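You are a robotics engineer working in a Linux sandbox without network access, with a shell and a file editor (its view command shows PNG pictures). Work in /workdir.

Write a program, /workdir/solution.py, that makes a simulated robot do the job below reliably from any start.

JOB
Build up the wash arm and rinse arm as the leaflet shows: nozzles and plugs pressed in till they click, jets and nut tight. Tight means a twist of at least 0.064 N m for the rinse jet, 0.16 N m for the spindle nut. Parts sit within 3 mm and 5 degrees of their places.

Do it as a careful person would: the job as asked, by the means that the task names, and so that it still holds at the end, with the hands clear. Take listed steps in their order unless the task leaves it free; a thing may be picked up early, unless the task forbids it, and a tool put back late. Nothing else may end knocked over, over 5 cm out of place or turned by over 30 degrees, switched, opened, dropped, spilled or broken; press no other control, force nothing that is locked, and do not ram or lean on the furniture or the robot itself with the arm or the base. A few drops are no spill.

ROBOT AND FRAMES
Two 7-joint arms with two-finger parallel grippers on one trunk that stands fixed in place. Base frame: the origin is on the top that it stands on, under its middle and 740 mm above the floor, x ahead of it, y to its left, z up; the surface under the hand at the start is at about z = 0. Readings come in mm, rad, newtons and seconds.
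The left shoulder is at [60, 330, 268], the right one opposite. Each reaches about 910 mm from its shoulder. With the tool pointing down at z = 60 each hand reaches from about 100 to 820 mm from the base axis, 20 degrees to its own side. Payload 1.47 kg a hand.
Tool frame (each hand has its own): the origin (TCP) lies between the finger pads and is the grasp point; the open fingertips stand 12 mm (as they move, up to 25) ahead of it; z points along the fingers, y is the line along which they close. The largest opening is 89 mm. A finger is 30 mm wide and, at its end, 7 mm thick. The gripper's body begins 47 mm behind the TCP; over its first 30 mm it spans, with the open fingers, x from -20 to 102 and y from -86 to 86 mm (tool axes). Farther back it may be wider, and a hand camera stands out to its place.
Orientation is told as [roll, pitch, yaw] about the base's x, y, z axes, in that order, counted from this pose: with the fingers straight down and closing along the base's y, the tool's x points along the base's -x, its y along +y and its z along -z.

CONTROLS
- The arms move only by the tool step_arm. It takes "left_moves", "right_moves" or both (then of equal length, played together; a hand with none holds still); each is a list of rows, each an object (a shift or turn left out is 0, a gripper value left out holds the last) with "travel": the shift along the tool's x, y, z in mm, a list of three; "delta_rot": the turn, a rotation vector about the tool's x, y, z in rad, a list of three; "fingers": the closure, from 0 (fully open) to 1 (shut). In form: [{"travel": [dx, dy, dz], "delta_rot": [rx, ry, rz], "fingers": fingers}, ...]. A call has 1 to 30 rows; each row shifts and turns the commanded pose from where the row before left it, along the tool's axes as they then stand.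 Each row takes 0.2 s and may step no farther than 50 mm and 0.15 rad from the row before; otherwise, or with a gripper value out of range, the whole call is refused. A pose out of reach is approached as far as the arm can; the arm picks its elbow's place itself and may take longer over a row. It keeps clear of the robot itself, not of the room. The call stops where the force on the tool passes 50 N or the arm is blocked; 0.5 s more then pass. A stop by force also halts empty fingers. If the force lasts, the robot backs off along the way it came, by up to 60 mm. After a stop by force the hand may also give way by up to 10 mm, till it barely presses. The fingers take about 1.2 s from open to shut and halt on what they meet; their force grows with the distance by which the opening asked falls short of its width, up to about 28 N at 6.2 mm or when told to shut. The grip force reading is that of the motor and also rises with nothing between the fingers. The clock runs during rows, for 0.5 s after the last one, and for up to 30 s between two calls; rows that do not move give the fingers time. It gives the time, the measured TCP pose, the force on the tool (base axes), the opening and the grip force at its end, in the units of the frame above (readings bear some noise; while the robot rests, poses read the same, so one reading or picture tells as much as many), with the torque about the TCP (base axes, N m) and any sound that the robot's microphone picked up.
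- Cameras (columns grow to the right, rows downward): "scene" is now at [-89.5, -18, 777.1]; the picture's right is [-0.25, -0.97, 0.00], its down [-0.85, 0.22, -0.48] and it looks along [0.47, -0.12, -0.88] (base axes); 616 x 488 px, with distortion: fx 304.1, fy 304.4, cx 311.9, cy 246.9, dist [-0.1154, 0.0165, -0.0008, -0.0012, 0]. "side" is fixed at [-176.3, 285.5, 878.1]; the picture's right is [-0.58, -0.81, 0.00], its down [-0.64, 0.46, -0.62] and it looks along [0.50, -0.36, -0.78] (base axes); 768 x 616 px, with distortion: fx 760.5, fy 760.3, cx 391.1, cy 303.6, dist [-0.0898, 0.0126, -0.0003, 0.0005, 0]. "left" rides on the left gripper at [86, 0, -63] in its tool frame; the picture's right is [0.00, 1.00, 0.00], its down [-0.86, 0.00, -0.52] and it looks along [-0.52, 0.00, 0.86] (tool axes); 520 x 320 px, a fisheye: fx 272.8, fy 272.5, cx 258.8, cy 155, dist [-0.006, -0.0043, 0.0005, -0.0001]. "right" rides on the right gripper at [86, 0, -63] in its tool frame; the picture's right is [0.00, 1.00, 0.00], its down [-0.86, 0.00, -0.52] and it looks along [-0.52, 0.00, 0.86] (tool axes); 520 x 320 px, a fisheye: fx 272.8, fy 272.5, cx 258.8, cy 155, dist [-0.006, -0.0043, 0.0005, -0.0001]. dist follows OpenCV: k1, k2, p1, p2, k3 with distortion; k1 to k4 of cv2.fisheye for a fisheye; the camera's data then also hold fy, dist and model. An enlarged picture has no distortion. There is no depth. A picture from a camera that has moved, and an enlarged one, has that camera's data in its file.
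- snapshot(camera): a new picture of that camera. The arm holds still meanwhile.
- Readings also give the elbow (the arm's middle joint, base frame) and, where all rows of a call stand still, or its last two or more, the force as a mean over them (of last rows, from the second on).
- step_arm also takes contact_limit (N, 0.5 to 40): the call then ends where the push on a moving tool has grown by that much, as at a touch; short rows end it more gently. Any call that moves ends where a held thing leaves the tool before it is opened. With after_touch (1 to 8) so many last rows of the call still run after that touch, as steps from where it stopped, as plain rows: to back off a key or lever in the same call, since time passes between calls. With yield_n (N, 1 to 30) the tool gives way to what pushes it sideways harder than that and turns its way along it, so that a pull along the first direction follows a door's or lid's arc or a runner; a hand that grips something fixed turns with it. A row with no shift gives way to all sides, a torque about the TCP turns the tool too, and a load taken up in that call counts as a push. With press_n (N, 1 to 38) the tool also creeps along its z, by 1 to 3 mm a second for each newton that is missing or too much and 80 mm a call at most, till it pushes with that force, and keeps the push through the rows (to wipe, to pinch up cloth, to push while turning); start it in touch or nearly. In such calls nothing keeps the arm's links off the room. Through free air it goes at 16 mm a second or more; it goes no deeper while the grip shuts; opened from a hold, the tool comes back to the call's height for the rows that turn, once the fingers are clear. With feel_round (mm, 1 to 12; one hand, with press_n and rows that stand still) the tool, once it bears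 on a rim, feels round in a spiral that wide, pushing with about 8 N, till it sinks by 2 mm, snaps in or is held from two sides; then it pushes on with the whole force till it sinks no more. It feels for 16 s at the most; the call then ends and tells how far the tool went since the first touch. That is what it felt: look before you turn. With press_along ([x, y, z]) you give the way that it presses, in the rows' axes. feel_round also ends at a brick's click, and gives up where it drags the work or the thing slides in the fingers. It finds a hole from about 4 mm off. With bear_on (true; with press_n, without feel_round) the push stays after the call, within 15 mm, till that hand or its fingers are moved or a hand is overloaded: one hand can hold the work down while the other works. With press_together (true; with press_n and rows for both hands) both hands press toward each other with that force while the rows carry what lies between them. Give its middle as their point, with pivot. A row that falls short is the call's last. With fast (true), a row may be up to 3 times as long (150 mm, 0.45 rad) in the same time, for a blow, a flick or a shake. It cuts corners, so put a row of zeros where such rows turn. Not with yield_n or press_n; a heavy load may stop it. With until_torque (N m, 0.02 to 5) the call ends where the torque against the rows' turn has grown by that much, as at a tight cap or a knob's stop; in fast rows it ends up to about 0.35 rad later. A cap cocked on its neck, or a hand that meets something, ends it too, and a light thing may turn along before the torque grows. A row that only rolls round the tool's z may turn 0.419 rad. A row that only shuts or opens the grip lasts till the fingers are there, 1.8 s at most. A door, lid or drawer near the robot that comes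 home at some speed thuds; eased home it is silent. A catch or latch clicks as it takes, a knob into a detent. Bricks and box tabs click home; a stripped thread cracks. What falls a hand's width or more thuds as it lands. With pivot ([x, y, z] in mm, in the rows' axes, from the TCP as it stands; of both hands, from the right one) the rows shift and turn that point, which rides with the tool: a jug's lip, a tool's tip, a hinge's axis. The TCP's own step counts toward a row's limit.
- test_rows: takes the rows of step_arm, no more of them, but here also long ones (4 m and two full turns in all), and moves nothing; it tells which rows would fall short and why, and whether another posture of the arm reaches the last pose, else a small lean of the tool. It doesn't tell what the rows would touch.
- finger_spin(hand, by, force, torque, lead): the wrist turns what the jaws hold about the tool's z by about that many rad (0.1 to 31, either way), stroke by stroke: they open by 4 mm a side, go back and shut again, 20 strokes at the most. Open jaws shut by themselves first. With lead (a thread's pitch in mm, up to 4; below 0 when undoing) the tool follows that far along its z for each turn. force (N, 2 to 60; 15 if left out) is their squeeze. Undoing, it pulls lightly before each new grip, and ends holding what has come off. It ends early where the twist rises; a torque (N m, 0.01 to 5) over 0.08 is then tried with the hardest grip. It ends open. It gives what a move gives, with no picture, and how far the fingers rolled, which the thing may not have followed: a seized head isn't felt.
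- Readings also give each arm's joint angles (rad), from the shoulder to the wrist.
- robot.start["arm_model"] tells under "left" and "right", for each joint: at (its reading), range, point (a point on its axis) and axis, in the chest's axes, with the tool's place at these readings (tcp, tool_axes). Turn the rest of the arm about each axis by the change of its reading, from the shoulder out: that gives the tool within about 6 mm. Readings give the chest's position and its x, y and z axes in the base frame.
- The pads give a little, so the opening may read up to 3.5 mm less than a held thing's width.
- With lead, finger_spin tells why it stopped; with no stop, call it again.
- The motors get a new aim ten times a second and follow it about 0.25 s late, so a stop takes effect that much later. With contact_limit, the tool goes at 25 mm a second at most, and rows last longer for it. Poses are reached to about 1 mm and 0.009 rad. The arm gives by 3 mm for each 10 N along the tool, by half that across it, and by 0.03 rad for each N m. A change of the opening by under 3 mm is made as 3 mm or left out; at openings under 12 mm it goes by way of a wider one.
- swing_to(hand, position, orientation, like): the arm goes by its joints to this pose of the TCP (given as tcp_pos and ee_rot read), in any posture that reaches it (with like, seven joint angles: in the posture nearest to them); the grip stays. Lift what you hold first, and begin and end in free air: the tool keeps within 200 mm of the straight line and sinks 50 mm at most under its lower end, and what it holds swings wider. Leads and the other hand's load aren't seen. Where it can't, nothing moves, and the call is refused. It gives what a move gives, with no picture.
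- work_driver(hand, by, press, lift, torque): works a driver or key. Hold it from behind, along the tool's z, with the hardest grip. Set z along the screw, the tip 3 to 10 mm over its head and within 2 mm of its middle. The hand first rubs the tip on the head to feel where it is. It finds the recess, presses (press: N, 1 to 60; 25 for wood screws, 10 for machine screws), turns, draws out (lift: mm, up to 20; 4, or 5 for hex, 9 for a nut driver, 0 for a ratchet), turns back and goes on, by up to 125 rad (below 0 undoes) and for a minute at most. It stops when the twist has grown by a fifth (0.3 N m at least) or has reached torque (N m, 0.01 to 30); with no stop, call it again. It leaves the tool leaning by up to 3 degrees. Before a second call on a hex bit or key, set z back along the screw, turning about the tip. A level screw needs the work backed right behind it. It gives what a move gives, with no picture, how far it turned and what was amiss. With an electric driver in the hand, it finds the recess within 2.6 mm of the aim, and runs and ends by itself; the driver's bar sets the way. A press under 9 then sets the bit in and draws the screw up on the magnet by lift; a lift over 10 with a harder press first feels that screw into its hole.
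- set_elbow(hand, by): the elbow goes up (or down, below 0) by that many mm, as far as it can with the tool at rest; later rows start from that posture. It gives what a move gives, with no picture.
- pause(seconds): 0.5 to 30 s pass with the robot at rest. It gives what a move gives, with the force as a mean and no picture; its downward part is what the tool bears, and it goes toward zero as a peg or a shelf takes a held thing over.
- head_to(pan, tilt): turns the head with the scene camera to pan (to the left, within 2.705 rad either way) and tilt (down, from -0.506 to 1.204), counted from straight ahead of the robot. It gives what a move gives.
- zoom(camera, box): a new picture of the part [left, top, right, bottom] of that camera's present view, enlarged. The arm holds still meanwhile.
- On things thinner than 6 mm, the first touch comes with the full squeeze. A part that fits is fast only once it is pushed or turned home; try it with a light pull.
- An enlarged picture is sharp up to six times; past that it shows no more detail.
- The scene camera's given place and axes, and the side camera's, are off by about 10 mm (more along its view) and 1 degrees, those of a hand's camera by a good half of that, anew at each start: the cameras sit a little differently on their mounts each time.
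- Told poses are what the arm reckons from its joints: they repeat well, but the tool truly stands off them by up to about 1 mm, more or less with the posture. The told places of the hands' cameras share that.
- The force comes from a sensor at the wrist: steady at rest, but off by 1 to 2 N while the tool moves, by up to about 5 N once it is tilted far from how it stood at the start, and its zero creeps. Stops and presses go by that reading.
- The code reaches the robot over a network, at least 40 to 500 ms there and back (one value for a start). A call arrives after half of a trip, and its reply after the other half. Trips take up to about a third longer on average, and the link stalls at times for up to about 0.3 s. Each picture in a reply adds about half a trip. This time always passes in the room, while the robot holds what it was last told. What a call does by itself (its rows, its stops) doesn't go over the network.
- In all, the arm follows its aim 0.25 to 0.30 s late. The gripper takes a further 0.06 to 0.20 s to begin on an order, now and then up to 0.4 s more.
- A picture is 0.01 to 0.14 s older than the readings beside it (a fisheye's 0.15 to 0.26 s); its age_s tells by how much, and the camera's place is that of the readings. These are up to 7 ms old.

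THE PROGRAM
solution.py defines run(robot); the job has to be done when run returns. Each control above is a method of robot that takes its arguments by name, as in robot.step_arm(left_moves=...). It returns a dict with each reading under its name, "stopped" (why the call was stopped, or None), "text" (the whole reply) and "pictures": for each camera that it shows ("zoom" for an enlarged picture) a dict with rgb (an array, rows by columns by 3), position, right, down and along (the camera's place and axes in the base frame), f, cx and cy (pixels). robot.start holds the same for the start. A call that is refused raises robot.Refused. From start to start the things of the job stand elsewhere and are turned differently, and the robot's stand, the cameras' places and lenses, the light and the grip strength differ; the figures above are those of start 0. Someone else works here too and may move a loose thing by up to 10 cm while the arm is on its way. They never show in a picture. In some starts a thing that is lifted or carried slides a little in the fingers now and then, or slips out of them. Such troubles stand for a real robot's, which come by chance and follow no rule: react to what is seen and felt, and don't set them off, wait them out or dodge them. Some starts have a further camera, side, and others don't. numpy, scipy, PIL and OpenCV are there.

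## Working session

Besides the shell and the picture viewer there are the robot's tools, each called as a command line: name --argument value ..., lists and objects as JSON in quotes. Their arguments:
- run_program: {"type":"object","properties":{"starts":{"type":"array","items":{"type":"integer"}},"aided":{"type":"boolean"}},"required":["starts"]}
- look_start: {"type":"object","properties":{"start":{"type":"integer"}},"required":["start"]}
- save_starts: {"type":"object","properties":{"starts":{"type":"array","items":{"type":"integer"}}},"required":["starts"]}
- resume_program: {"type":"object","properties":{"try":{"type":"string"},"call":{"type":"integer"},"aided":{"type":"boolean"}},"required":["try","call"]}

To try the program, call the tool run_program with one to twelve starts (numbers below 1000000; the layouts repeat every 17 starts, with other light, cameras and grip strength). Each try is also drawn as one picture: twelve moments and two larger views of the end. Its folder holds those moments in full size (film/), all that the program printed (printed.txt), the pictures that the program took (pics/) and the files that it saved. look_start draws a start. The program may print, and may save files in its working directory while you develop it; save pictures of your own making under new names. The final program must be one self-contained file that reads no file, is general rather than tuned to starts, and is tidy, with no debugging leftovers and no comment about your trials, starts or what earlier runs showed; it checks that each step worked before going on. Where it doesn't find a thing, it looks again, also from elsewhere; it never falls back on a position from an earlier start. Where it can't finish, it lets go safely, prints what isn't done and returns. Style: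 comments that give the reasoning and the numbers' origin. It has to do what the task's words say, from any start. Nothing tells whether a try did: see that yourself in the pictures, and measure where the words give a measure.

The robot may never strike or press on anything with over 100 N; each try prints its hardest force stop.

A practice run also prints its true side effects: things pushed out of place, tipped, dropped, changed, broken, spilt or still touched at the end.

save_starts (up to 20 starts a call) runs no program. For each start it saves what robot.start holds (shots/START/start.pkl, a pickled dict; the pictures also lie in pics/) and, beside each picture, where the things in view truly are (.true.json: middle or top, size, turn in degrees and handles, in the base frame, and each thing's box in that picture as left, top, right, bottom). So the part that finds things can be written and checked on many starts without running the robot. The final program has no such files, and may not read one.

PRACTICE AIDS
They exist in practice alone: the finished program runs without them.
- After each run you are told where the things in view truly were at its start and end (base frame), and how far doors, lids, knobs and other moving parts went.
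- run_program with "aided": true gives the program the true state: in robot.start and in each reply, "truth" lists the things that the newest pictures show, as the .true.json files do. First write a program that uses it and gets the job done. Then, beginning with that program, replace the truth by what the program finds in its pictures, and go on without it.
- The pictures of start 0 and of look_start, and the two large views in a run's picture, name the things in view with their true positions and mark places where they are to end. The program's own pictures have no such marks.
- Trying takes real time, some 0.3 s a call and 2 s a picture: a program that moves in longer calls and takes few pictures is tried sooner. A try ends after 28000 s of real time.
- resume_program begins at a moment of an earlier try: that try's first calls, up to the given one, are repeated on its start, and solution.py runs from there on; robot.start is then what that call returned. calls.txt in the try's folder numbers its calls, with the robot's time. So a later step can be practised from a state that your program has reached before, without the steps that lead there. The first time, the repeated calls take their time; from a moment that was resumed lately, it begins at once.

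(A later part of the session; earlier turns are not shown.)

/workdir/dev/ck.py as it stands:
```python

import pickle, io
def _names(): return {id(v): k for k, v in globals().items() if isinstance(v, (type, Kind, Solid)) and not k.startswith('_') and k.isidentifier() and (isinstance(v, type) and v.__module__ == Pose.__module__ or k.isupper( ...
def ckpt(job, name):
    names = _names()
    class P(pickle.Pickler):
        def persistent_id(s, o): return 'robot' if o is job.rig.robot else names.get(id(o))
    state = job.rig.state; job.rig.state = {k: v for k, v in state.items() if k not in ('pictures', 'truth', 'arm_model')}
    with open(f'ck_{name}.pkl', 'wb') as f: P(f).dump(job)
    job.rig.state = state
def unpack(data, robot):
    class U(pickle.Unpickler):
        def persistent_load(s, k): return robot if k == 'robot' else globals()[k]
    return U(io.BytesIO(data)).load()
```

```bash
cd /workdir && ls && wc -l src/*.py && ls dev && cat dev/build.sh && cat dev/trace.py
```

```text
dev
pics
runs
shots
solution.py
src
start0
   176 src/10_geometry.py
   145 src/20_arm.py
    19 src/30_bench.py
   183 src/35_parts.py
   311 src/40_motion.py
   300 src/50_vision.py
   164 src/60_looking.py
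   213 src/65_scene.py
   260 src/70_grasps.py
   256 src/75_handling.py
   302 src/80_job.py
  2329 total
base0.py
build.sh
cal0.py
cam.py
ck.py
dims.py
ev.py
kin.py
mock.py
mos.py
mount0.pkl
off.py
r_full.py
r_simple.py
rect.py
resume.sh
show.py
sub.py
tr.sh
trace.py
v0.py
xp.py
xq.py
#!/bin/bash
# usage: dev/build.sh runfile   (src + tracing + runfile; #DEV prints go to trace.txt)
cd /workdir && cat src/*.py | sed -E '/#DEV/s/\bprint\(/say(/' > solution.py && cat dev/trace.py dev/ck.py "$1" >> solution.py && python3 -c "import ast;ast.parse(open('solution.py').read())"


# ---- development tracing (not part of the final program)
import pickle, time, traceback
np.set_printoptions(precision=2, suppress=True, linewidth=170)
LOG = []; MOVES = []; OUT = open('trace.txt', 'w'); CALLS = [0]; T0 = time.time()
def say(*a): print(f'[{CALLS[0]}]', *a, file=OUT, flush=True)
_call = Rig.call
def _traced(s, control, **a):
    CALLS[0] += 1; q0 = {h: s.joints(h) for h in HANDS}
    try: r = _call(s, control, **a)
    except s.robot.Refused as e: say('   REFUSED', control, str(e)[:150]); raise
    MOVES.append((CALLS[0], control, a, {k: v for k, v in r.items() if k not in ('pictures', 'text')}, r['text'] if r.get('stopped') or 'press_n' in a else ''))
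    if r.get('stopped') and 'as was asked' not in r['stopped']: say('   STOP', control, r['stopped'][:110])
    if control == 'swing_to':
        off = np.abs(s.joints(a['hand']) - a['like']).max()
        if off > 0.3 or r.get('stopped'): say('   swing off', a['hand'], q0[a['hand']], '->', np.array(a['like']), 'got', s.joints(a['hand']))
    for l in r['text'].split('\n'):
        if l.startswith('heard'): say('   >>', l)
    return r
Rig.call = _traced
_zoom = Eyes.zoom
def _zoomed(s, name, box):
    p = _zoom(s, name, box)
    LOG.append(dict(call=CALLS[0], name=name, pose=(p.pose.p, p.pose.R), f=p.f, centre=p.centre, white=s.cameras[name].white, hidden=cv2.imencode('.png', p.hidden)[1],
                    tool={h: (s.rig.pose(h).p, s.rig.pose(h).R, s.rig.opening(h)) for h in HANDS}, bench=None if s.bench is None else (s.bench.p, s.bench.R)))
    LOG[-1]['truth'] = MOVES[-1][3].get('truth')
    p.index = len(LOG) - 1
    return p
Eyes.zoom = _zoomed
def save_log(): pickle.dump(LOG, open('log.pkl', 'wb')); pickle.dump(MOVES, open('moves.pkl', 'wb'))
```

```bash
cd /workdir && cat src/10_geometry.py src/20_arm.py src/30_bench.py
```

```text
from functools import lru_cache
from itertools import islice

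import cv2
import numpy as np
from scipy import fft, ndimage
from scipy.optimize import least_squares
from scipy.spatial.transform import Rotation

HANDS = ("left", "right")
OTHER = {"left": "right", "right": "left"}
UP = np.array([0.0, 0.0, 1.0])
TOOL_DOWN = np.diag([-1.0, 1.0, -1.0])


class Trouble(Exception):
    """A step didn't work out; it may be tried again after a fresh look."""


class NoWay(Trouble):
    """No posture or path was found; nothing has moved."""


class Dropped(Trouble):
    """A part has left the fingers."""


# ---------------------------------------------------------------- geometry

def norm(v):
    return np.linalg.norm(v, axis=-1)


def unit(v):
    v = np.asarray(v, float)
    return v / np.maximum(norm(v), 1e-12)[..., None]


def level(v):
    return np.asarray(v) * [1.0, 1.0, 0.0]


def wrap(angle, period=2 * np.pi):
    return (angle + period / 2) % period - period / 2


def heading(v):
    return np.arctan2(v[1], v[0])


def toward(angle):
    return np.array([np.cos(angle), np.sin(angle), 0.0])


def angle_between(a, b):
    return np.arccos(np.clip(unit(a) @ unit(b), -1, 1))


def turn(vector):
    return cv2.Rodrigues(np.array(vector, float))[0]


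def turn_of(matrix):
    return Rotation.from_matrix(matrix).as_rotvec()


def shortest_turn(a, b):
    """The least rotation that takes direction a to direction b."""
    axis = np.cross(unit(a), unit(b))
    if norm(axis) < 1e-9:
        axis = np.cross(a, np.eye(3)[np.argmin(np.abs(a))])
    return turn(unit(axis) * angle_between(a, b))


def about_z(a):
    c, s = np.cos(a), np.sin(a)
    m = np.zeros(np.shape(a) + (3, 3))
    m[..., 0, 0], m[..., 0, 1], m[..., 1, 0], m[..., 1, 1], m[..., 2, 2] = c, -s, s, c, 1
    return m


def about_y(a):
    c, s = np.cos(a), np.sin(a)
    m = np.zeros(np.shape(a) + (3, 3))
    m[..., 0, 0], m[..., 0, 2], m[..., 2, 0], m[..., 2, 2], m[..., 1, 1] = c, s, -s, c, 1
    return m


def aim(yaw, pitch=0.0, roll=0.0):
    """Tool axes, from degrees. At 0 the fingers point down and the camera looks forward;
    a pitch above 0 swings the fingers forward and the camera down, one below 0 lifts the camera."""
    yaw, pitch, roll = np.radians([yaw, pitch, roll])
    return about_z(yaw) @ about_y(-pitch) @ turn([roll, 0, 0]) @ TOOL_DOWN


class Pose:
    """A place p and axes R (as columns). Calling it takes points from its frame to the outer one."""

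    def __init__(self, p, R=None):
        self.p = np.array(p, float)
        self.R = np.eye(3) if R is None else np.array(R, float)

    def __call__(self, points):
        return np.asarray(points, float) @ self.R.T + self.p

    def __mul__(self, other):
        return Pose(self(other.p), self.R @ other.R)

    def __add__(self, shift):
        return Pose(self.p + shift, self.R)

    def local(self, points):
        return (np.asarray(points, float) - self.p) @ self.R

    def inverse(self):
        return Pose(-self.R.T @ self.p, self.R.T)

    def turned(self, rotation, pivot):
        return Pose(pivot + rotation @ (self.p - pivot), rotation @ self.R)

    x = property(lambda self: self.R[:, 0])
    y = property(lambda self: self.R[:, 1])
    z = property(lambda self: self.R[:, 2])


class Solid:
    """A box, or a cylinder along z, between the corners low and high in the frame of a pose."""

    def __init__(self, low, high, pose=None, cylinder=False):
        low, high = np.array(low, float), np.array(high, float)
        self.pose = (pose or Pose([0, 0, 0])) * Pose((low + high) / 2)
        self.half, self.cylinder = np.abs(high - low) / 2, cylinder

    def moved(self, pose):
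        return Solid(-self.half, self.half, pose * self.pose, self.cylinder)

    def grown(self, margin):
        return Solid(-self.half - margin, self.half + margin, self.pose, self.cylinder)

    def distance(self, points):
        """Signed distance of points from the surface."""
        c = np.abs(self.pose.local(points))
        if self.cylinder:
            d = [np.hypot(c[..., 0], c[..., 1]) - self.half[0], c[..., 2] - self.half[2]]
        else:
            d = [c[..., i] - self.half[i] for i in range(3)]
        return np.sqrt(sum(np.maximum(e, 0) ** 2 for e in d)) + np.minimum(np.maximum.reduce(d), 0)

    def skin(self, spacing):
        """Points all over the surface."""
        grid = np.stack(np.meshgrid(*[np.linspace(-1, 1, 2 + int(2 * h / spacing)) for h in self.half]), -1).reshape(-1, 3)
        grid = grid[np.abs(grid).max(1) > 0.999]
        if self.cylinder:
            grid[:, :2] = unit(grid[:, :2]) * np.abs(grid[:, :2]).max(1, keepdims=True)
        return self.pose(grid * self.half)


BALL = unit(Solid([-1, -1, -1], [1, 1, 1]).skin(0.9))      # points all over a ball of radius 1


def cylinder(radius, low, high, pose=None):
    return Solid([-radius, -radius, low], [radius, radius, high], pose, True)


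def apart(points, solids, least):
    """Whether all points are at least so far from all solids."""
    points = points.reshape(-1, 3)
    low, high = points.min(0) - least, points.max(0) + least
    for solid in solids:
        reach = np.abs(solid.pose.R) @ solid.half
        if (solid.pose.p - reach < high).all() and (solid.pose.p + reach > low).all():
            near = points[points[:, 2] < solid.pose.p[2] + reach[2] + least]
            if solid.distance(near).min() < least:
                return False
    return True


# ---------------------------------------------------------------- the arms' build

# Offsets from joint to joint, and on to the TCP, with all joints at 0: start["arm_model"] folded back
# to that posture. The joints turn about z and y by turns; the left arm mirrors the right one.
SHOULDER = {"left": np.array([60.0, 330.0, 268.0]), "right": np.array([60.0, -330.0, 268.0])}
MIRROR = {"left": -1.0, "right": 1.0}
LINK = np.array([[0, 0, 0], [0, 0, 293], [52.5, 0, 0], [-77.5, 0, 342.5], [0, 0, 0], [-76, 0, 97], [0, 0, 149.8]])
JOINT_LOW = np.array([-3.054, -2.024, -3.054, -0.052, -3.054, -1.658, -3.054])
JOINT_HIGH = np.array([3.054, 2.059, 3.054, 3.159, 3.054, 3.106, 3.054])
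HALF_TURN = np.diag([-1.0, -1.0, 1.0])

# Balls that cover the links as the head camera shows them: link, centre from that link's joint, radius.
ARM_BALLS = np.array([
    [0, 0, 0, -240, 62], [0, 0, 0, -180, 55], [0, 0, 0, -120, 52], [0, 0, 0, -60, 52], [0, 0, -35, 0, 54],
    [0, 0, 20, 0, 52], [1, 0, 85, 0, 52], [1, 0, 95, 60, 46], [1, 0, 80, 120, 48], [1, 0, 15, 135, 50],
    [1, 0, 0, 190, 48], [2, 0, 0, -55, 48], [2, 35, 5, -15, 54], [2, 52, -30, 0, 48], [3, 0, -80, 0, 56],
    [3, -40, -82, 40, 48], [3, -75, -65, 80, 46], [3, -77, -5, 80, 48], [3, -77, 0, 135, 46], [3, -77, 0, 185, 46],
    [4, 0, -5, -115, 46], [4, 0, -55, -85, 36], [4, 0, -65, -40, 34], [4, 0, -55, 0, 42], [5, 0, 0, 0, 46],
    [5, -40, 0, 0, 46], [5, -76, 0, -20, 46], [5, -76, 0, 25, 44], [5, -76, 0, 70, 42]])

FULL_OPENING = 88.7
FINGER_HALF = 15.0      # half a finger's width
CAMERA_AT = np.array([86.0, 0.0, -63.0])
CAMERA_AXES = np.array([[0, -0.856, -0.517], [1, 0, 0], [0, -0.517, 0.856]])


def tip_depth(opening):
    """How far the fingertips stand ahead of the TCP, measured by touching the table."""
    return float(np.interp(opening, [30, 40, 55, 70, 80, 88.7], [25.0, 24.2, 22.1, 19.0, 15.9, 12.2]))


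def finger_solids(opening):
    """Pad, back plate and knuckle of each finger in the tool frame, as the other hand's camera shows them."""
    tip, y = tip_depth(opening), opening / 2
    return [Solid([-wide, side * (y + inner), tip - back], [wide, side * (y + outer), tip - front])
            for side in (1, -1)
            for wide, inner, outer, front, back in ((FINGER_HALF, 0, 7, 0, 42), (11, 7, 12, 5, 42), (15, 0, 26, 40, 75),
                                                    (8, 26, 43, 48, 100))]


# The gripper's body, the box on its back, the camera and its bracket.
BODY_SOLIDS = [Solid([-22, -50, -80], [30, 50, -47]), Solid([-30, -50, -115], [34, 50, -80]), cylinder(44, -160, -115),
               Solid([-58, -22, -122], [-30, 22, -79]), Solid([72, -15, -100], [111, 15, -63]),
               Solid([30, -8, -128], [84, 8, -86])]


@lru_cache
def hand_skin(opening):
    """Points all over the hand. All but the fingers' ends are given 3 mm more: they are less well known,
    and swing farther when the tool leans a little."""
    fingers = finger_solids(opening)
    return np.concatenate([s.skin(4) if i % 4 < 2 else s.grown(3).skin(7) for i, s in enumerate(fingers)]
                          + [s.grown(3).skin(9) for s in BODY_SOLIDS])


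def hand_balls(opening):
    """A coarse cover of the hand (x, y, z, radius in the tool frame) for moves through free air."""
    tip, y = tip_depth(opening), opening / 2
    balls = [[0, 0, -125, 48], [-42, 0, -100, 30], [92, 0, -81, 27], [55, 0, -107, 22]]
    for side in (1, -1):
        balls += [[3, side * 20, -75, 40], [0, side * (y + 4), tip - 12, 20], [0, side * (y + 10), tip - 42, 24],
                  [0, side * (y + 26), tip - 72, 28]]
    return np.array(balls, float)


def chain(hand, q):
    """The axes of the seven links, and the places of the seven joints and the TCP, for postures q[..., 7]."""
    q = np.asarray(q, float)
    axes, places = [], [np.broadcast_to(SHOULDER[hand], q.shape[:-1] + (3,))]
    for i in range(7):
        step = about_y(q[..., i]) if i % 2 else about_z(MIRROR[hand] * q[..., i])
        axes.append(axes[-1] @ step if i else step)
        places.append(places[-1] + axes[-1] @ LINK[i])
    return np.stack(axes, -3), np.stack(places, -2)


def tool_pose(hand, q):
    axes, places = chain(hand, q)
    return Pose(places[7], axes[6] @ HALF_TURN)


def jacobian(hand, q):
    axes, places = chain(hand, q)
    a = np.stack([axes[..., i, :, 1] if i % 2 else MIRROR[hand] * axes[..., i, :, 2] for i in range(7)], -2)
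    shift = np.cross(a, places[..., 7:, :] - places[..., :7, :]) / 1000
    return np.swapaxes(np.concatenate([shift, a], -1), -1, -2)


def joint_room(q):
    return np.minimum(q - JOINT_LOW, JOINT_HIGH - q).min(-1)


def postures(hand, pose, count=120):
    """The postures that reach a tool pose. With the last joint stepped through its range the wrist's place
    is known; its distance from the shoulder gives the elbow's angle, and the other joints follow."""
    m = MIRROR[hand]
    q7 = np.linspace(JOINT_LOW[6], JOINT_HIGH[6], count)
    R6 = pose.R @ HALF_TURN @ about_z(-m * q7)
    wrist = pose.p - R6 @ (LINK[5] + LINK[6]) - SHOULDER[hand]
    upper, fore = LINK[1] + LINK[2], LINK[3]
    a, b = norm(upper), norm(fore)
    found = []
    with np.errstate(invalid="ignore", divide="ignore"):
        q4 = (np.arctan2(upper[0], upper[2]) - np.arctan2(fore[0], fore[2])
              + np.arccos((norm(wrist) ** 2 - a * a - b * b) / (2 * a * b)))
        e = about_y(-q4) @ upper + fore
        g = np.einsum("nji,nj->ni", R6, wrist)
        first = np.arcsin(-g[:, 1] / e[:, 0])
        for q5 in (first, wrap(np.pi - first)):
            q6 = wrap(np.arctan2(e[:, 0] * np.cos(q5), e[:, 2]) - np.arctan2(g[:, 0], g[:, 2]))
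            R3 = R6 @ about_y(-q6) @ about_z(-q5) @ about_y(-q4)
            for s in (1, -1):
                q1 = np.arctan2(s * R3[:, 1, 2], s * R3[:, 0, 2])
                q3 = np.arctan2(s * R3[:, 2, 1], -s * R3[:, 2, 0])
                q2 = s * np.arccos(R3[:, 2, 2].clip(-1, 1))
                found.append(np.stack([m * q1, q2, m * q3, q4, m * q5, q6, q7], 1))
        q = np.concatenate(found)
        return q[joint_room(q) > 0.12]


def follow(hand, q, goal):
    """The postures that step_arm goes through on a straight move: it takes the least joint motion.
    None where the move would run into a joint's end or out of reach."""
    start = tool_pose(hand, q)
    shift, twist = goal.p - start.p, turn_of(goal.R @ start.R.T)
    steps = 1 + int(max(norm(shift) / 15, norm(twist) / 0.06))
    path = [np.array(q, float)]
    for share in np.r_[np.arange(1, steps + 1) / steps, 1]:
        now, J = tool_pose(hand, path[-1]), jacobian(hand, path[-1])
        error = np.r_[(start.p + share * shift - now.p) / 1000, turn_of(turn(share * twist) @ start.R @ now.R.T)]
        path.append(path[-1] + J.T @ np.linalg.solve(J @ J.T + 1e-5 * np.eye(6), error))
    path = np.array(path)
    smooth = np.abs(np.diff(path, axis=0)).max() < 0.25 and norm(tool_pose(hand, path[-1]).p - goal.p) < 1
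    return path if smooth and joint_room(path).min() > min(0.06, joint_room(path[0]) - 0.005) else None


def arm_balls(hand, q, tool_balls):
    """Centres [..., n, 3] and radii [n] of the balls that cover an arm and what is fixed to its tool."""
    axes, places = chain(hand, q)
    link = ARM_BALLS[:, 0]
    arm = places[..., link, :] + (axes[..., link, :, :] @ (ARM_BALLS[:, 1:4] * [1, MIRROR[hand], 1])[..., None])[..., 0]
    tool = places[..., 7:, :] + tool_balls[:, :3] @ np.swapaxes(axes[..., 6, :, :] @ HALF_TURN, -1, -2)
    return np.concatenate([arm, tool], -2), np.r_[ARM_BALLS[:, 4], tool_balls[:, 3]]


# ---------------------------------------------------------------- the bench

MAT_TOP, RACK_TOP, SOCKET_FLOOR = 8.0, 20.0, 10.0       # a part in a rack's hole sits with its lower end at the last
CLUTTER_TOP = 44.0      # no loose part stands higher than this

# What is fixed, in the frame of the mat (origin on the table under its middle), measured in calibrated pictures.
MAT = Solid([-170, -340, 0], [170, 340, MAT_TOP])
RACKS = {"left": Solid([-80, 176, MAT_TOP], [70, 320, RACK_TOP]), "right": Solid([-80, -322, MAT_TOP], [15, -230, RACK_TOP])}
RESTS = [Solid([x - 31, y - 5, MAT_TOP], [x + 31, y + 5, 16]) for x, y in ((-130, 20), (-130, -180), (122, 218), (122, -18))]
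TABLE = Solid([-900, -1500, -100], [900, 900, 0])
SURROUNDINGS = [
    Solid([-1500, 600, -100], [900, 900, 2000]),                                    # the wall on the left
    Solid([420, -1500, -100], [900, 900, 2000]),                                    # the wall ahead
    Solid([0, -225, -5], [200, 225, 315], Pose([188, 0, 0], about_y(0.52))),        # the leaflet on its stand
    Solid([-400, -1500, 0], [300, -630, 400])]                                      # the next work place
# The head's mast between the arms, in the base frame: the plate that sticks out ahead, the foot, the pole and the head.
MAST = [Solid([-160, -28, 106], [81, 28, 124]), cylinder(52, 0, 106), Solid([-220, -50, 0], [25, 50, 760]),
        Solid([-260, -110, 700], [-20, 110, 950])]
```

```bash
cd /workdir && cat src/35_parts.py src/40_motion.py
```

```text
# ---------------------------------------------------------------- the parts

def ramp(value, low, high):
    return np.clip((value - low) / (high - low), 0, 1)


def ratio(rgb, a, b):
    """The log ratio of two channels: it hardly changes between light and shade. The 8 calms the grain in the dark."""
    return np.log((rgb[..., a] + 8) / (rgb[..., b] + 8))


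# How like a colour each pixel is, from 0 to 1, in pictures balanced so that the racks' white is 200.
def bluish(rgb):        # the mat
    return ramp(ratio(rgb, 2, 0), 0.25, 0.6)


def not_bluish(rgb):
    return 1 - bluish(rgb)


def blue(rgb):          # blue over green is 0.4 for the mat and 0.7 for a nozzle
    return ramp(ratio(rgb, 2, 1), 0.47, 0.62)


def red(rgb):           # red over green is 0.2 to 0.4 for yellow and brass, 0.7 for orange and 1.3 for red; less in glare
    return ramp(ratio(rgb, 0, 1), 0.25, 0.55) * ramp(ratio(rgb, 1, 2), 0.6, 0.35)


def orange(rgb):
    return ramp(ratio(rgb, 0, 1), 0.3, 0.55) * ramp(ratio(rgb, 1, 2), 0.15, 0.4)


def golden(rgb):        # brass turns olive where it mirrors the mat
    return ramp(np.abs(ratio(rgb, 0, 1) - 0.1), 0.52, 0.4) * ramp(ratio(rgb, 1, 2), 0.1, 0.45) * ramp(ratio(rgb, 0, 2), -0.1, 0.2)


def green(rgb):
    return ramp(ratio(rgb, 1, 0), 0.25, 0.55) * ramp(ratio(rgb, 1, 2), 0.0, 0.2)


def black(rgb):
    return ramp(rgb.max(-1), 85, 45) * ramp(np.abs(ratio(rgb, 2, 0)), 0.55, 0.3)


def white(rgb):
    return ramp(rgb.min(-1), 110, 150)


def lathe(profile, at=(0, 0, 0), count=36):
    """Points on a body of revolution, from pairs of radius and height."""
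    angles = np.linspace(0, 2 * np.pi, count, endpoint=False)
    return np.concatenate([np.c_[r * np.cos(angles), r * np.sin(angles), np.full(count, h)] for r, h in profile]) + at


def slab(quarter, *heights):
    """Points on a prism, from a quarter of its outline."""
    return np.array([[i * x, j * y, h] for x, y in quarter for i in (1, -1) for j in (1, -1) for h in heights], float)


def end_face(body, side):
    return body[side * body[:, 2] > (side * body[:, 2]).max() - 0.1]


class Feature:
    """Edges to look for: the outline of convex bodies, less what lies behind `front`. `signal` tells the colour
    inside it. With `facing` (+1 or -1) it is a face that shows only from that end of the part."""

    def __init__(self, bodies, signal=None, spacing=1.0, facing=0, front=()):
        self.bodies, self.signal, self.spacing, self.facing, self.front = list(bodies), signal, spacing, facing, list(front)


class Kind:
    """One kind of part. Its frame has z up along its axis when it is fitted, and the origin in the middle of the
    band that the fingers take it by. Heights are given from its lower end. `bodies` are convex, the main one first."""

    def __init__(self, name, count, colour, band, width, bodies, bore=0.0):
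        self.name, self.count, self.colour, self.width, self.bore = name, count, colour, width, bore
        self.middle, self.band = np.mean(band), (band[1] - band[0]) / 2
        self.bodies = [(body if isinstance(body, np.ndarray) else lathe(body)) - UP * self.middle for body in bodies]
        self.points = np.concatenate(self.bodies)
        self.top, self.radius = self.points[:, 2].max(), norm(self.points).max()
        self.solids = [cylinder(norm(b[:, :2]).max(), b[:, 2].min(), b[:, 2].max()) for b in self.bodies]
        self.balls = np.array([[0, 0, 0, self.radius]])
        self.bands = [(0.0, self.band, width)]      # where it can be gripped: the middle along z, half the length, the width
        self.features = [Feature(self.bodies, colour)]
        for side in (1, -1):
            ends = [(side * body[:, 2]).max() for body in self.bodies]
            beyond = [body for body, end in zip(self.bodies, ends) if end > ends[0]]
            self.features += [Feature([end_face(self.bodies[0], side)], facing=side, front=beyond)]
            self.features += [Feature([end_face(body, side)], facing=side) for body in beyond]
            if bore:
                self.features += [Feature([lathe([(bore / 2, side * (max(ends) - 0.8))])], facing=side)]


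class Bar(Kind):
    """A spray arm: a bar along x with holes, and a hub. Its polished sides mirror what is round them, so only the
    edges of its top faces are looked for."""

    def __init__(self, name, quarter, bar, hub, bore, holes):
        super().__init__(name, 1, None, (0, hub[1]), hub[0], [slab(quarter, *bar), [(hub[0] / 2, 0), (hub[0] / 2, hub[1])]], bore)
        self.face, self.half_widths = bar[1] - self.middle, np.array(quarter, float)
        self.rims = {side * x: lathe([(size / 2, self.face)], [side * x, 0, 0]) for x, size in holes for side in (1, -1)}
        self.solids[0] = Solid(self.bodies[0].min(0), self.bodies[0].max(0))
        self.balls = np.array([[x, 0, 0, hub[0] / 2] for x in np.linspace(-0.92, 0.92, 15) * quarter[-1][0]])
        self.features = [Feature([end_face(self.bodies[0], 1)], spacing=4, front=self.bodies[1:]),
                         Feature(self.rims.values(), spacing=1.5), Feature([end_face(self.bodies[1], 1)], spacing=2),
                         Feature([lathe([(bore / 2, self.top - 0.8)])], spacing=1.5)]


def washer(name, colour, outer, bore, height):
    return Kind(name, 1, colour, (0, height), outer, [[(outer / 2, 0), (outer / 2, height)]], bore)


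# All sizes in mm, measured in enlarged pictures of calibrated cameras and by gripping.
SEAL = washer("seal ring", green, 54, 35, 8)
THRUST = washer("thrust washer", white, 46, 13, 8)
SPACER = washer("spacer sleeve", golden, 28, 13, 16)
TOP_WASHER = washer("top washer", orange, 32, 13, 8)
BUSH = Kind("bearing bush", 1, black, (22, 31), 38, [[(19, 22.3), (19, 30.7)], [(9, 0), (10, 1), (10, 22.3)]], 13)
NOZZLE = Kind("wash nozzle", 6, blue, (10, 21.5), 20.8, [[(10.4, 10), (10.4, 21.5), (6, 26)], [(3.6, 0), (5.1, 1.5), (5.1, 10)]])
PLUG = Kind("end plug", 2, red, (10.5, 25), 25, [[(12.1, 10.5), (12.1, 24.6), (10.7, 26)], [(5.5, 0), (7, 1.5), (7, 10.5)]])
JET = Kind("rinse jet", 4, golden, (8.5, 19.5), 21,
           [[(10.4, 8.5), (10.4, 19), (9, 20.5)], [(3, 0), (4, 2.5), (4, 8.5)], [(4.8, 20.5), (4, 25)]])
NUT = Kind("spindle nut", 1, black, (12.5, 25), 35.7, [[(17.8, 12.5), (17.8, 25)], [(11.5, 0), (11.5, 12.5)]])
for stemmed in (BUSH, NOZZLE, PLUG, JET, NUT):      # the second body is the stem
    stemmed.bands.append((stemmed.solids[1].pose.p[2], stemmed.solids[1].half[2] - 1, 2 * stemmed.solids[1].half[0]))
LOBES = [(12.1, 7), (17.4, 1.9)]        # the nut's knob is a star: three bars with pointed ends and a chamfered top
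STAR = [np.r_[slab(LOBES, -6, 5.6), slab(0.95 * np.array(LOBES), 6.4)] @ about_z(k * np.pi / 3) for k in range(3)]
NUT.features = [Feature(STAR, black)] + [Feature([end_face(b, side) for b in STAR], facing=side) for side in (1, -1)]
WASH_ARM = Bar("wash arm", [(0, 24), (184, 17.6), (191, 15), (196, 9), (198, 0)], (0, 20), (58, 26), 21,
               [(60, 11), (100, 11), (140, 11), (180, 14.6)])
RINSE_ARM = Bar("rinse arm", [(0, 11.2), (144, 9.6), (149, 8), (152, 4.5), (153, 0)], (1, 17), (42, 18), 13, [(70, 9), (135, 9)])
ARMS = (WASH_ARM, RINSE_ARM)
SMALL_KINDS = (SEAL, THRUST, SPACER, TOP_WASHER, BUSH, NOZZLE, PLUG, JET, NUT)

# The manifold's origin is on the table under its axis, so its heights are those of the base frame.
MANIFOLD = Kind("manifold", 1, None, (0, 0), 140, [
    [(69.4, 8), (69.4, 19.3)], [(34.4, 28.8), (30, 39)], [(16.5, 39), (16.5, 46), (15, 47.5)], [(6, 48), (6, 132.4)],
    [(4, 132.4), (4, 145.5), (3.2, 146.4)]])
MANIFOLD.solids += [cylinder(62.5, 19, 25), cylinder(48, 19, 29)]       # the bolts' heads, and the foot's slope
MANIFOLD.features = [Feature([lathe([(69.4, 19.3)], count=90)], spacing=3, front=MANIFOLD.bodies[1:]),
                     Feature([lathe([(5.4, 24.1)], 57 * toward(np.pi / 4 + k * np.pi / 2)) for k in range(4)], spacing=2,
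                             front=MANIFOLD.bodies[1:]),
                     Feature([lathe([(30, 39.2)], count=60)], spacing=2, front=MANIFOLD.bodies[2:]),
                     Feature(MANIFOLD.bodies[3:], spacing=1.5)]


class Part:
    """A part where it was last seen or put. `close` tells that a hand's camera has measured it there."""

    def __init__(self, kind, pose, share=1.0, close=False):
        self.kind, self.pose, self.share, self.close = kind, pose, share, close
        self.carried = []       # the parts that are fitted to it

    def move(self, pose):
        for part in self.carried:
            part.move(pose * self.pose.inverse() * part.pose)
        self.pose = pose

    def heights(self):
        z = self.pose(self.kind.points)[:, 2]
        return z.min(), z.max()

    def bounds(self):
        """Solids that surely hold the part. From the head alone, it isn't sure which way a turned part lies."""
        if self.close or self.kind in ARMS or len(self.kind.bodies) == 1:
            return [solid.grown(1 if self.close else 4) for solid in self.solids()]
        low, high = self.heights()
        return [cylinder(self.kind.radius + 3, low - 4, high + 5, Pose(level(self.pose.p)))]

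    def bodies(self):
        return [self.pose(body) for body in self.kind.bodies]

    def solids(self):
        return [solid.moved(self.pose) for solid in self.kind.solids]

    def tilt(self):
        return np.degrees(angle_between(self.pose.z, UP))

    def __repr__(self):  #DEV
        return f"{self.kind.name.split()[-1] if self.kind in (NOZZLE, PLUG, JET, NUT, BUSH) else self.kind.name.split()[0]}{np.round(self.pose.p, 1)} t{self.tilt():.0f} a{np.degrees(heading(self.pose.z if self.tilt() > 30 and self.tilt() < 150 else self.pose.x)):.0f} s{self.share:.2f}{'' if self.close else '?'}"  #DEV


# ---------------------------------------------------------------- planning moves

NO_BALLS = np.zeros((0, 4))
FIRST_MOVING, FIRST_ELBOW, FIRST_WRIST, FIRST_TOOL = 4, 11, 20, len(ARM_BALLS)     # places in the list of an arm's balls
JOINT_WEIGHT = np.array([1.0, 1.2, 0.8, 1.0, 0.6, 0.6, 0.3])
EASY_POSTURE = np.array([0.3, -0.1, 0.0, 2.0, 0.0, 1.3, 0.0])       # elbow up, hand down in front
# The hand high up ahead of its own shoulder. The first of these hides least from the head, the last needs least room.
PARKING = np.array([[q, -0.25, 0.05 - q, 1.75, 0.0, 1.55, 0.0] for q in (0.55, 0.3, 0.1, -0.1, -0.3)])


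class Space:
    """The room that one arm has while the other stands still.

    The whole arm keeps clear of the `room` and the `work`, and stays above all loose parts. Near the parts (`close`)
    the hand itself is left out of that, as its true shape is checked against them."""

    def __init__(self, hand, tool_balls, room, work, other_balls):
        self.hand, self.tool_balls, self.room, self.work = hand, tool_balls, room, work
        self.other, self.other_radii = other_balls

    def margins(self, centres, radii):
        """How far each ball is from the nearest thing, less the margin that it is given."""
        least = centres[..., 2] - CLUTTER_TOP - 6
        for solid in self.room + self.work:
            least = np.minimum(least, solid.distance(centres) - 14)
        return least - radii

    def clearance(self, q, close=False):
        centres, radii = arm_balls(self.hand, q, self.tool_balls)
        moving = slice(FIRST_MOVING, FIRST_TOOL if close else None)
        c, r = centres[..., moving, :], radii[moving]
        least = np.minimum(self.margins(c, r).min(-1), self.between(c, r, self.other, self.other_radii) - 15)
        for solid in self.room:     # the arm picks its elbow's place itself, so elbow and forearm get more room
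            least = np.minimum(least, (solid.distance(centres[..., FIRST_ELBOW:FIRST_WRIST + 4, :])
                                       - radii[FIRST_ELBOW:FIRST_WRIST + 4]).min(-1) - 25)
        if close:       # the hand may come near the other hand, but not near the other arm
            least = np.minimum(least, self.between(centres[..., FIRST_TOOL:, :], radii[FIRST_TOOL:],
                                                   self.other[:FIRST_TOOL], self.other_radii[:FIRST_TOOL]) - 12)
        own = self.between(centres[..., FIRST_WRIST:, :], radii[FIRST_WRIST:], centres[..., :FIRST_ELBOW, :], radii[:FIRST_ELBOW])
        folded = self.between(centres[..., FIRST_TOOL:, :], radii[FIRST_TOOL:],
                              centres[..., FIRST_ELBOW:FIRST_WRIST + 1, :], radii[FIRST_ELBOW:FIRST_WRIST + 1])
        return np.minimum(least, np.minimum(own, folded) - 10)

    @staticmethod
    def between(a, a_radii, b, b_radii):
        squares = (a * a).sum(-1)[..., :, None] + (b * b).sum(-1)[..., None, :] - 2 * a @ np.swapaxes(b, -1, -2)
        return (np.sqrt(np.maximum(squares, 0)) - a_radii[:, None] - b_radii).min((-1, -2))

    def above(self, pose):
        """The pose, raised till the tool is in free air."""
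        rises = np.arange(40, 230, 10)
        free = self.margins(pose(self.tool_balls[:, :3]) + rises[:, None, None] * UP, self.tool_balls[:, 3]).min(-1) > 4
        return pose + rises[free.argmax() if free.any() else -1] * UP

    def costs(self, q, near):
        """How poor postures are: far from `near`, awkward, cramped, near a joint's end or near a singularity."""
        room = self.clearance(q, close=True)
        agility = np.linalg.svd(jacobian(self.hand, q), compute_uv=False)[..., -1]
        return (0.3 * norm((q - near) * JOINT_WEIGHT) + 0.6 * norm(((q - EASY_POSTURE) * JOINT_WEIGHT)[..., :6])
                + np.where(room > -3, np.maximum(25 - room, 0) / 15, np.inf)
                + 4 * np.maximum(0.45 - joint_room(q), 0) + 25 * np.maximum(0.09 - agility, 0))

    def line(self, q, poses, close=True):
        """The posture after straight moves through the poses, or None where the arm can't make them."""
        floor = min(-5.0 if close else 0.0, float(self.clearance(q, close)) - 0.5)
        for pose in poses:
            path = follow(self.hand, q, pose)
            if path is None or self.clearance(path, close).min() < floor:
                return None
            q = path[-1]
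        return q

    def entry(self, poses, near):
        """A posture in free air at poses[0] from which straight moves lead through the rest, and its cost."""
        q = postures(self.hand, poses[-1])
        q = q[(np.abs(q[:, 0]) < 2.6) & (np.abs(q[:, 2]) < 2.4) & (q[:, 3] > 0.55)]
        costs, tried = self.costs(q, near) if len(q) else [], []
        for i in np.argsort(costs):
            if costs[i] == np.inf or len(tried) == 5:
                break
            if all(np.abs(q[i] - other).max() > 0.2 for other in tried):
                start = self.line(q[i], poses[-2::-1])
                if start is not None and self.clearance(start) > 2.5:
                    return start, costs[i]
                tried.append(q[i])
        return None, np.inf

    def free(self, a, b, floor):
        steps = 2 + int(np.abs((b - a) * JOINT_WEIGHT).sum() / 0.035)
        return self.clearance(np.linspace(a, b, steps)).min() >= floor

    def path(self, start, goal, rng):
        """Postures to swing through, each leg straight in the joints (two trees grown at random till they meet)."""
        floor = min(0.0, float(self.clearance(start)) - 2)
        if self.free(start, goal, floor):
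            return [goal]
        trees = [([start], [-1]), ([goal], [-1])]
        for count in range(1500):
            grown, met = trees[count % 2], trees[1 - count % 2]
            spread = 0.25 + min(count, 300) / 300
            wish = np.clip(start + rng.random() * (goal - start) + rng.normal(size=7) * spread, JOINT_LOW + 0.15, JOINT_HIGH - 0.15)
            i = int(norm((np.array(grown[0]) - wish) * JOINT_WEIGHT).argmin())
            step = wish - grown[0][i]
            new = grown[0][i] + step * min(1, rng.uniform(0.15, 0.8) / norm(step * JOINT_WEIGHT))
            if self.clearance(new) < max(floor, -3) or not self.free(grown[0][i], new, floor):
                continue
            grown[0].append(new)
            grown[1].append(i)
            j = int(norm((np.array(met[0]) - new) * JOINT_WEIGHT).argmin())
            if self.free(new, met[0][j], floor):
                legs = self.branch(grown, len(grown[0]) - 1)[::-1] + self.branch(met, j)
                return self.shortened(legs[::-1] if count % 2 else legs, floor)
        return None

    @staticmethod
    def branch(tree, i):
        nodes = []
        while i >= 0:
            nodes.append(tree[0][i])
            i = tree[1][i]
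        return nodes

    def shortened(self, legs, floor):
        kept, i = [], 0
        while i < len(legs) - 1:
            i = next(j for j in range(len(legs) - 1, i, -1) if j == i + 1 or self.free(legs[i], legs[j], floor))
            kept.append(legs[i])
        return kept


# ---------------------------------------------------------------- the robot

STILL = {"travel": [0, 0, 0]}


def rows_between(start, goal, step):
    """The rows of a straight move, each of at most `step` mm, and turning in proportion."""
    twist = turn_of(start.R.T @ goal.R)
    count = 1 + int(max(norm(goal.p - start.p), 320 * norm(twist)) / step)
    return [{"travel": (turn(twist * k / count).T @ start.local(goal.p) / count).tolist(), "delta_rot": (twist / count).tolist()}
            for k in range(count)]


class Rig:
    """The robot's controls in the base frame, with every move checked against the room first."""

    def __init__(self, robot):
        self.robot, self.state = robot, robot.start
        self.room, self.work = list(MAST), []               # what the arms keep clear of: the fixed and the built
        self.load = {hand: NO_BALLS for hand in HANDS}      # balls round what a hand carries, in its tool frame
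        self.axes = {hand: self.pose(hand).R for hand in HANDS}     # as commanded; the measured ones lag by up to 0.01 rad
        self.rng = np.random.default_rng(0)
        self.heard = ""

    def call(self, control, **arguments):
        """A stop at a force or twist that was asked for is an outcome; any other stop is trouble."""
        reply = getattr(self.robot, control)(**arguments)
        if "left_tcp_pos" in reply:
            self.state = reply
        for hand in HANDS:
            for row in arguments.get(hand + "_moves", ()):
                self.axes[hand] = self.axes[hand] @ turn(row.get("delta_rot", [0, 0, 0]))
            if reply.get("stopped") or arguments.get("hand") == hand:
                self.axes[hand] = self.pose(hand).R
        self.heard += "".join(line for line in reply["text"].splitlines() if line.startswith("heard"))
        stopped = reply.get("stopped") or ""
        if "left the tool" in stopped:
            raise Dropped(stopped)
        if stopped and "as was asked" not in stopped and control != "finger_spin" and "feel_round" not in arguments:
            raise Trouble(stopped)
        return reply

    def pose(self, hand):
        return Pose(self.state[hand + "_tcp_pos"], Rotation.from_euler("xyz", self.state[hand + "_ee_rot"]).as_matrix() @ TOOL_DOWN)

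    def joints(self, hand):
        return np.array(self.state[hand + "_joint angles"], float)

    def opening(self, hand):
        return self.state[hand + "_gripper_width"]

    def force(self, hand):
        return np.array(self.state.get(hand + "_mean force", self.state[hand + "_contact_force"]), float)

    def tool_balls(self, hand):
        return np.concatenate([hand_balls(self.opening(hand)), self.load[hand]])

    def space(self, hand, tool_balls=None, alone=False):
        """With `alone`, the other arm is taken to be parked."""
        other = OTHER[hand]
        balls = arm_balls(other, self.parking(other) if alone else self.joints(other), self.tool_balls(other))
        return Space(hand, self.tool_balls(hand) if tool_balls is None else tool_balls, self.room, self.work, balls)

    def play(self, hand, rows, **options):
        """Gives whether the rows ended at a touch."""
        return any(self.call("step_arm", **{hand + "_moves": rows[first:first + 30]}, **options)["stopped"]
                   for first in range(0, len(rows), 30))

    def rows(self, hand, poses, step):
        """The rows of straight moves through some poses."""
        lag = Pose([0, 0, 0], self.pose(hand).R.T @ self.axes[hand])
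        way = [pose * lag for pose in (self.pose(hand), *poses)]
        return [row for a, b in zip(way, way[1:]) for row in rows_between(a, b, step)]

    def move(self, hand, poses, step, **options):
        if self.space(hand).line(self.joints(hand), poses) is None:
            raise NoWay(f"the {hand} arm has no room for a straight move")
        return self.play(hand, self.rows(hand, poses, step), **options)

    def shift(self, hand, by, step=45.0, **options):
        return self.play(hand, self.rows(hand, [self.pose(hand) + by], step), **options)

    def shift_both(self, shifts):
        """Small shifts of both hands at once, with a rest after them so that the forces read true."""
        self.call("step_arm", **{hand + "_moves": [{"travel": (self.axes[hand].T @ shifts[hand] / 2).tolist()}] * 2 + [STILL] * 2
                                 for hand in HANDS})

    def settle(self, hand, goal):
        """Along each of the base's axes the tool sticks, and then slips by a millimetre or 0.009 rad. The readings
        show where that leaves it, so it is nudged along those axes where another such step brings it nearer."""
        for _ in range(4):
            now = self.pose(hand)
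            shift, twist = goal.p - now.p, turn_of(goal.R @ now.R.T)
            shift, twist = shift * (np.abs(shift) > [0.6, 0.6, 0.8]), twist * (np.abs(twist) > 0.008)
            if not shift.any() and not twist.any():
                break
            self.play(hand, self.rows(hand, [Pose(now.p + shift, turn(twist) @ now.R)], 12) + [STILL])

    def feel(self, hand, way, length, wary=(), step=4.0, limit=3.0):
        """Goes along a direction till the tool touches something, and gives whether it did. Within 3 mm of the
        distances `wary` it creeps by 1 mm a row, as a stop takes effect a quarter of a second late."""
        steps = []
        while sum(steps) < length - 0.01:
            gone = sum(steps)
            steps.append(min(max(min([at - 3 - gone for at in wary if gone < at + 3] + [step]), 1), length - gone))
        way = self.axes[hand].T @ way
        return self.play(hand, [{"travel": (way * step).tolist()} for step in steps], contact_limit=limit)

    def rest(self, hand, rows=2, **options):
        return self.play(hand, [STILL] * rows, **options)

    def fingers(self, hand, opening):
        if abs(opening - self.opening(hand)) > 1:
            self.play(hand, [{"fingers": float(np.clip(1 - opening / FULL_OPENING, 0, 1))}])

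    def swing(self, hand, goal):
        """Goes through free air to a posture."""
        for _ in range(3):
            legs = self.space(hand).path(self.joints(hand), goal, self.rng)
            if legs is None:
                break
            try:
                for leg in legs:
                    self.swing_leg(hand, leg)
                return
            except self.robot.Refused:
                continue
        raise NoWay(f"the {hand} arm finds no path")

    def swing_leg(self, hand, goal, longest=0.7):
        """swing_to takes a short leg straight in the joints, as it was checked; on a long one it may pick a way of
        its own or refuse. So legs are cut up, and more finely where one is refused."""
        start = self.joints(hand)
        count = int(np.ceil(np.abs((goal - start) * [1, 1, 1, 1, 1, 1, 0.5]).max() / longest - 0.01))
        for q in np.linspace(start, goal, count + 1)[1:]:
            pose = tool_pose(hand, q)
            try:
                self.call("swing_to", hand=hand, position=pose.p.tolist(), like=q.tolist(),
                          orientation=Rotation.from_matrix(pose.R @ TOOL_DOWN).as_euler("xyz").tolist())
            except self.robot.Refused:
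                if longest < 0.2:
                    raise
                return self.swing_leg(hand, goal, longest / 2)

    def go(self, hand, *poses, step=45.0):
        """Goes through free air to the first pose, in a posture from which straight moves lead through the others.
        It goes straight, or up, across and down, where that is safe and leaves the arm about as well placed as a swing would."""
        space, now = self.space(hand), self.joints(hand)
        start, cost = space.entry(poses, now)
        ends = [self.pose(hand), poses[0]]
        top = max(pose.p[2] for pose in ends)
        for way in [ends[1:]] + [[*(pose + UP * (z - pose.p[2]) for pose in ends), ends[1]] for z in (top, top + 90)]:
            first = space.line(now, way, close=False)
            last = None if first is None else space.line(first, poses[1:])
            if last is not None and space.costs(last, now) < cost + 0.6:
                self.play(hand, self.rows(hand, way, step))
                return
        if start is None:
            raise NoWay(f"the {hand} arm has no posture for this")
        self.swing(hand, start)

    def rise(self, hand):
        """Goes straight up into free air, or as far toward it as the arm can."""
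        space, now = self.space(hand), self.pose(hand)
        if space.margins(now(space.tool_balls[:, :3]), space.tool_balls[:, 3]).min() < 0:
            for height in np.arange(space.above(now).p[2] - now.p[2], 0, -8):
                if space.line(self.joints(hand), [now + height * UP]) is not None:
                    self.shift(hand, height * UP, 25)
                    return

    def parking(self, hand):
        postures = PARKING + np.eye(7)[6] * np.clip(self.joints(hand)[6], -2.5, 2.5)
        space = Space(hand, self.tool_balls(hand), self.room, self.work, (SHOULDER[OTHER[hand]][None], np.zeros(1)))
        return postures[np.minimum(space.clearance(postures), 1).argmax()]

    def park(self, hand):
        """Takes an arm out of the other's way and out of the head's view."""
        if np.abs(self.joints(hand) - self.parking(hand)).max() > 0.1:
            self.swing(hand, self.parking(hand))
```

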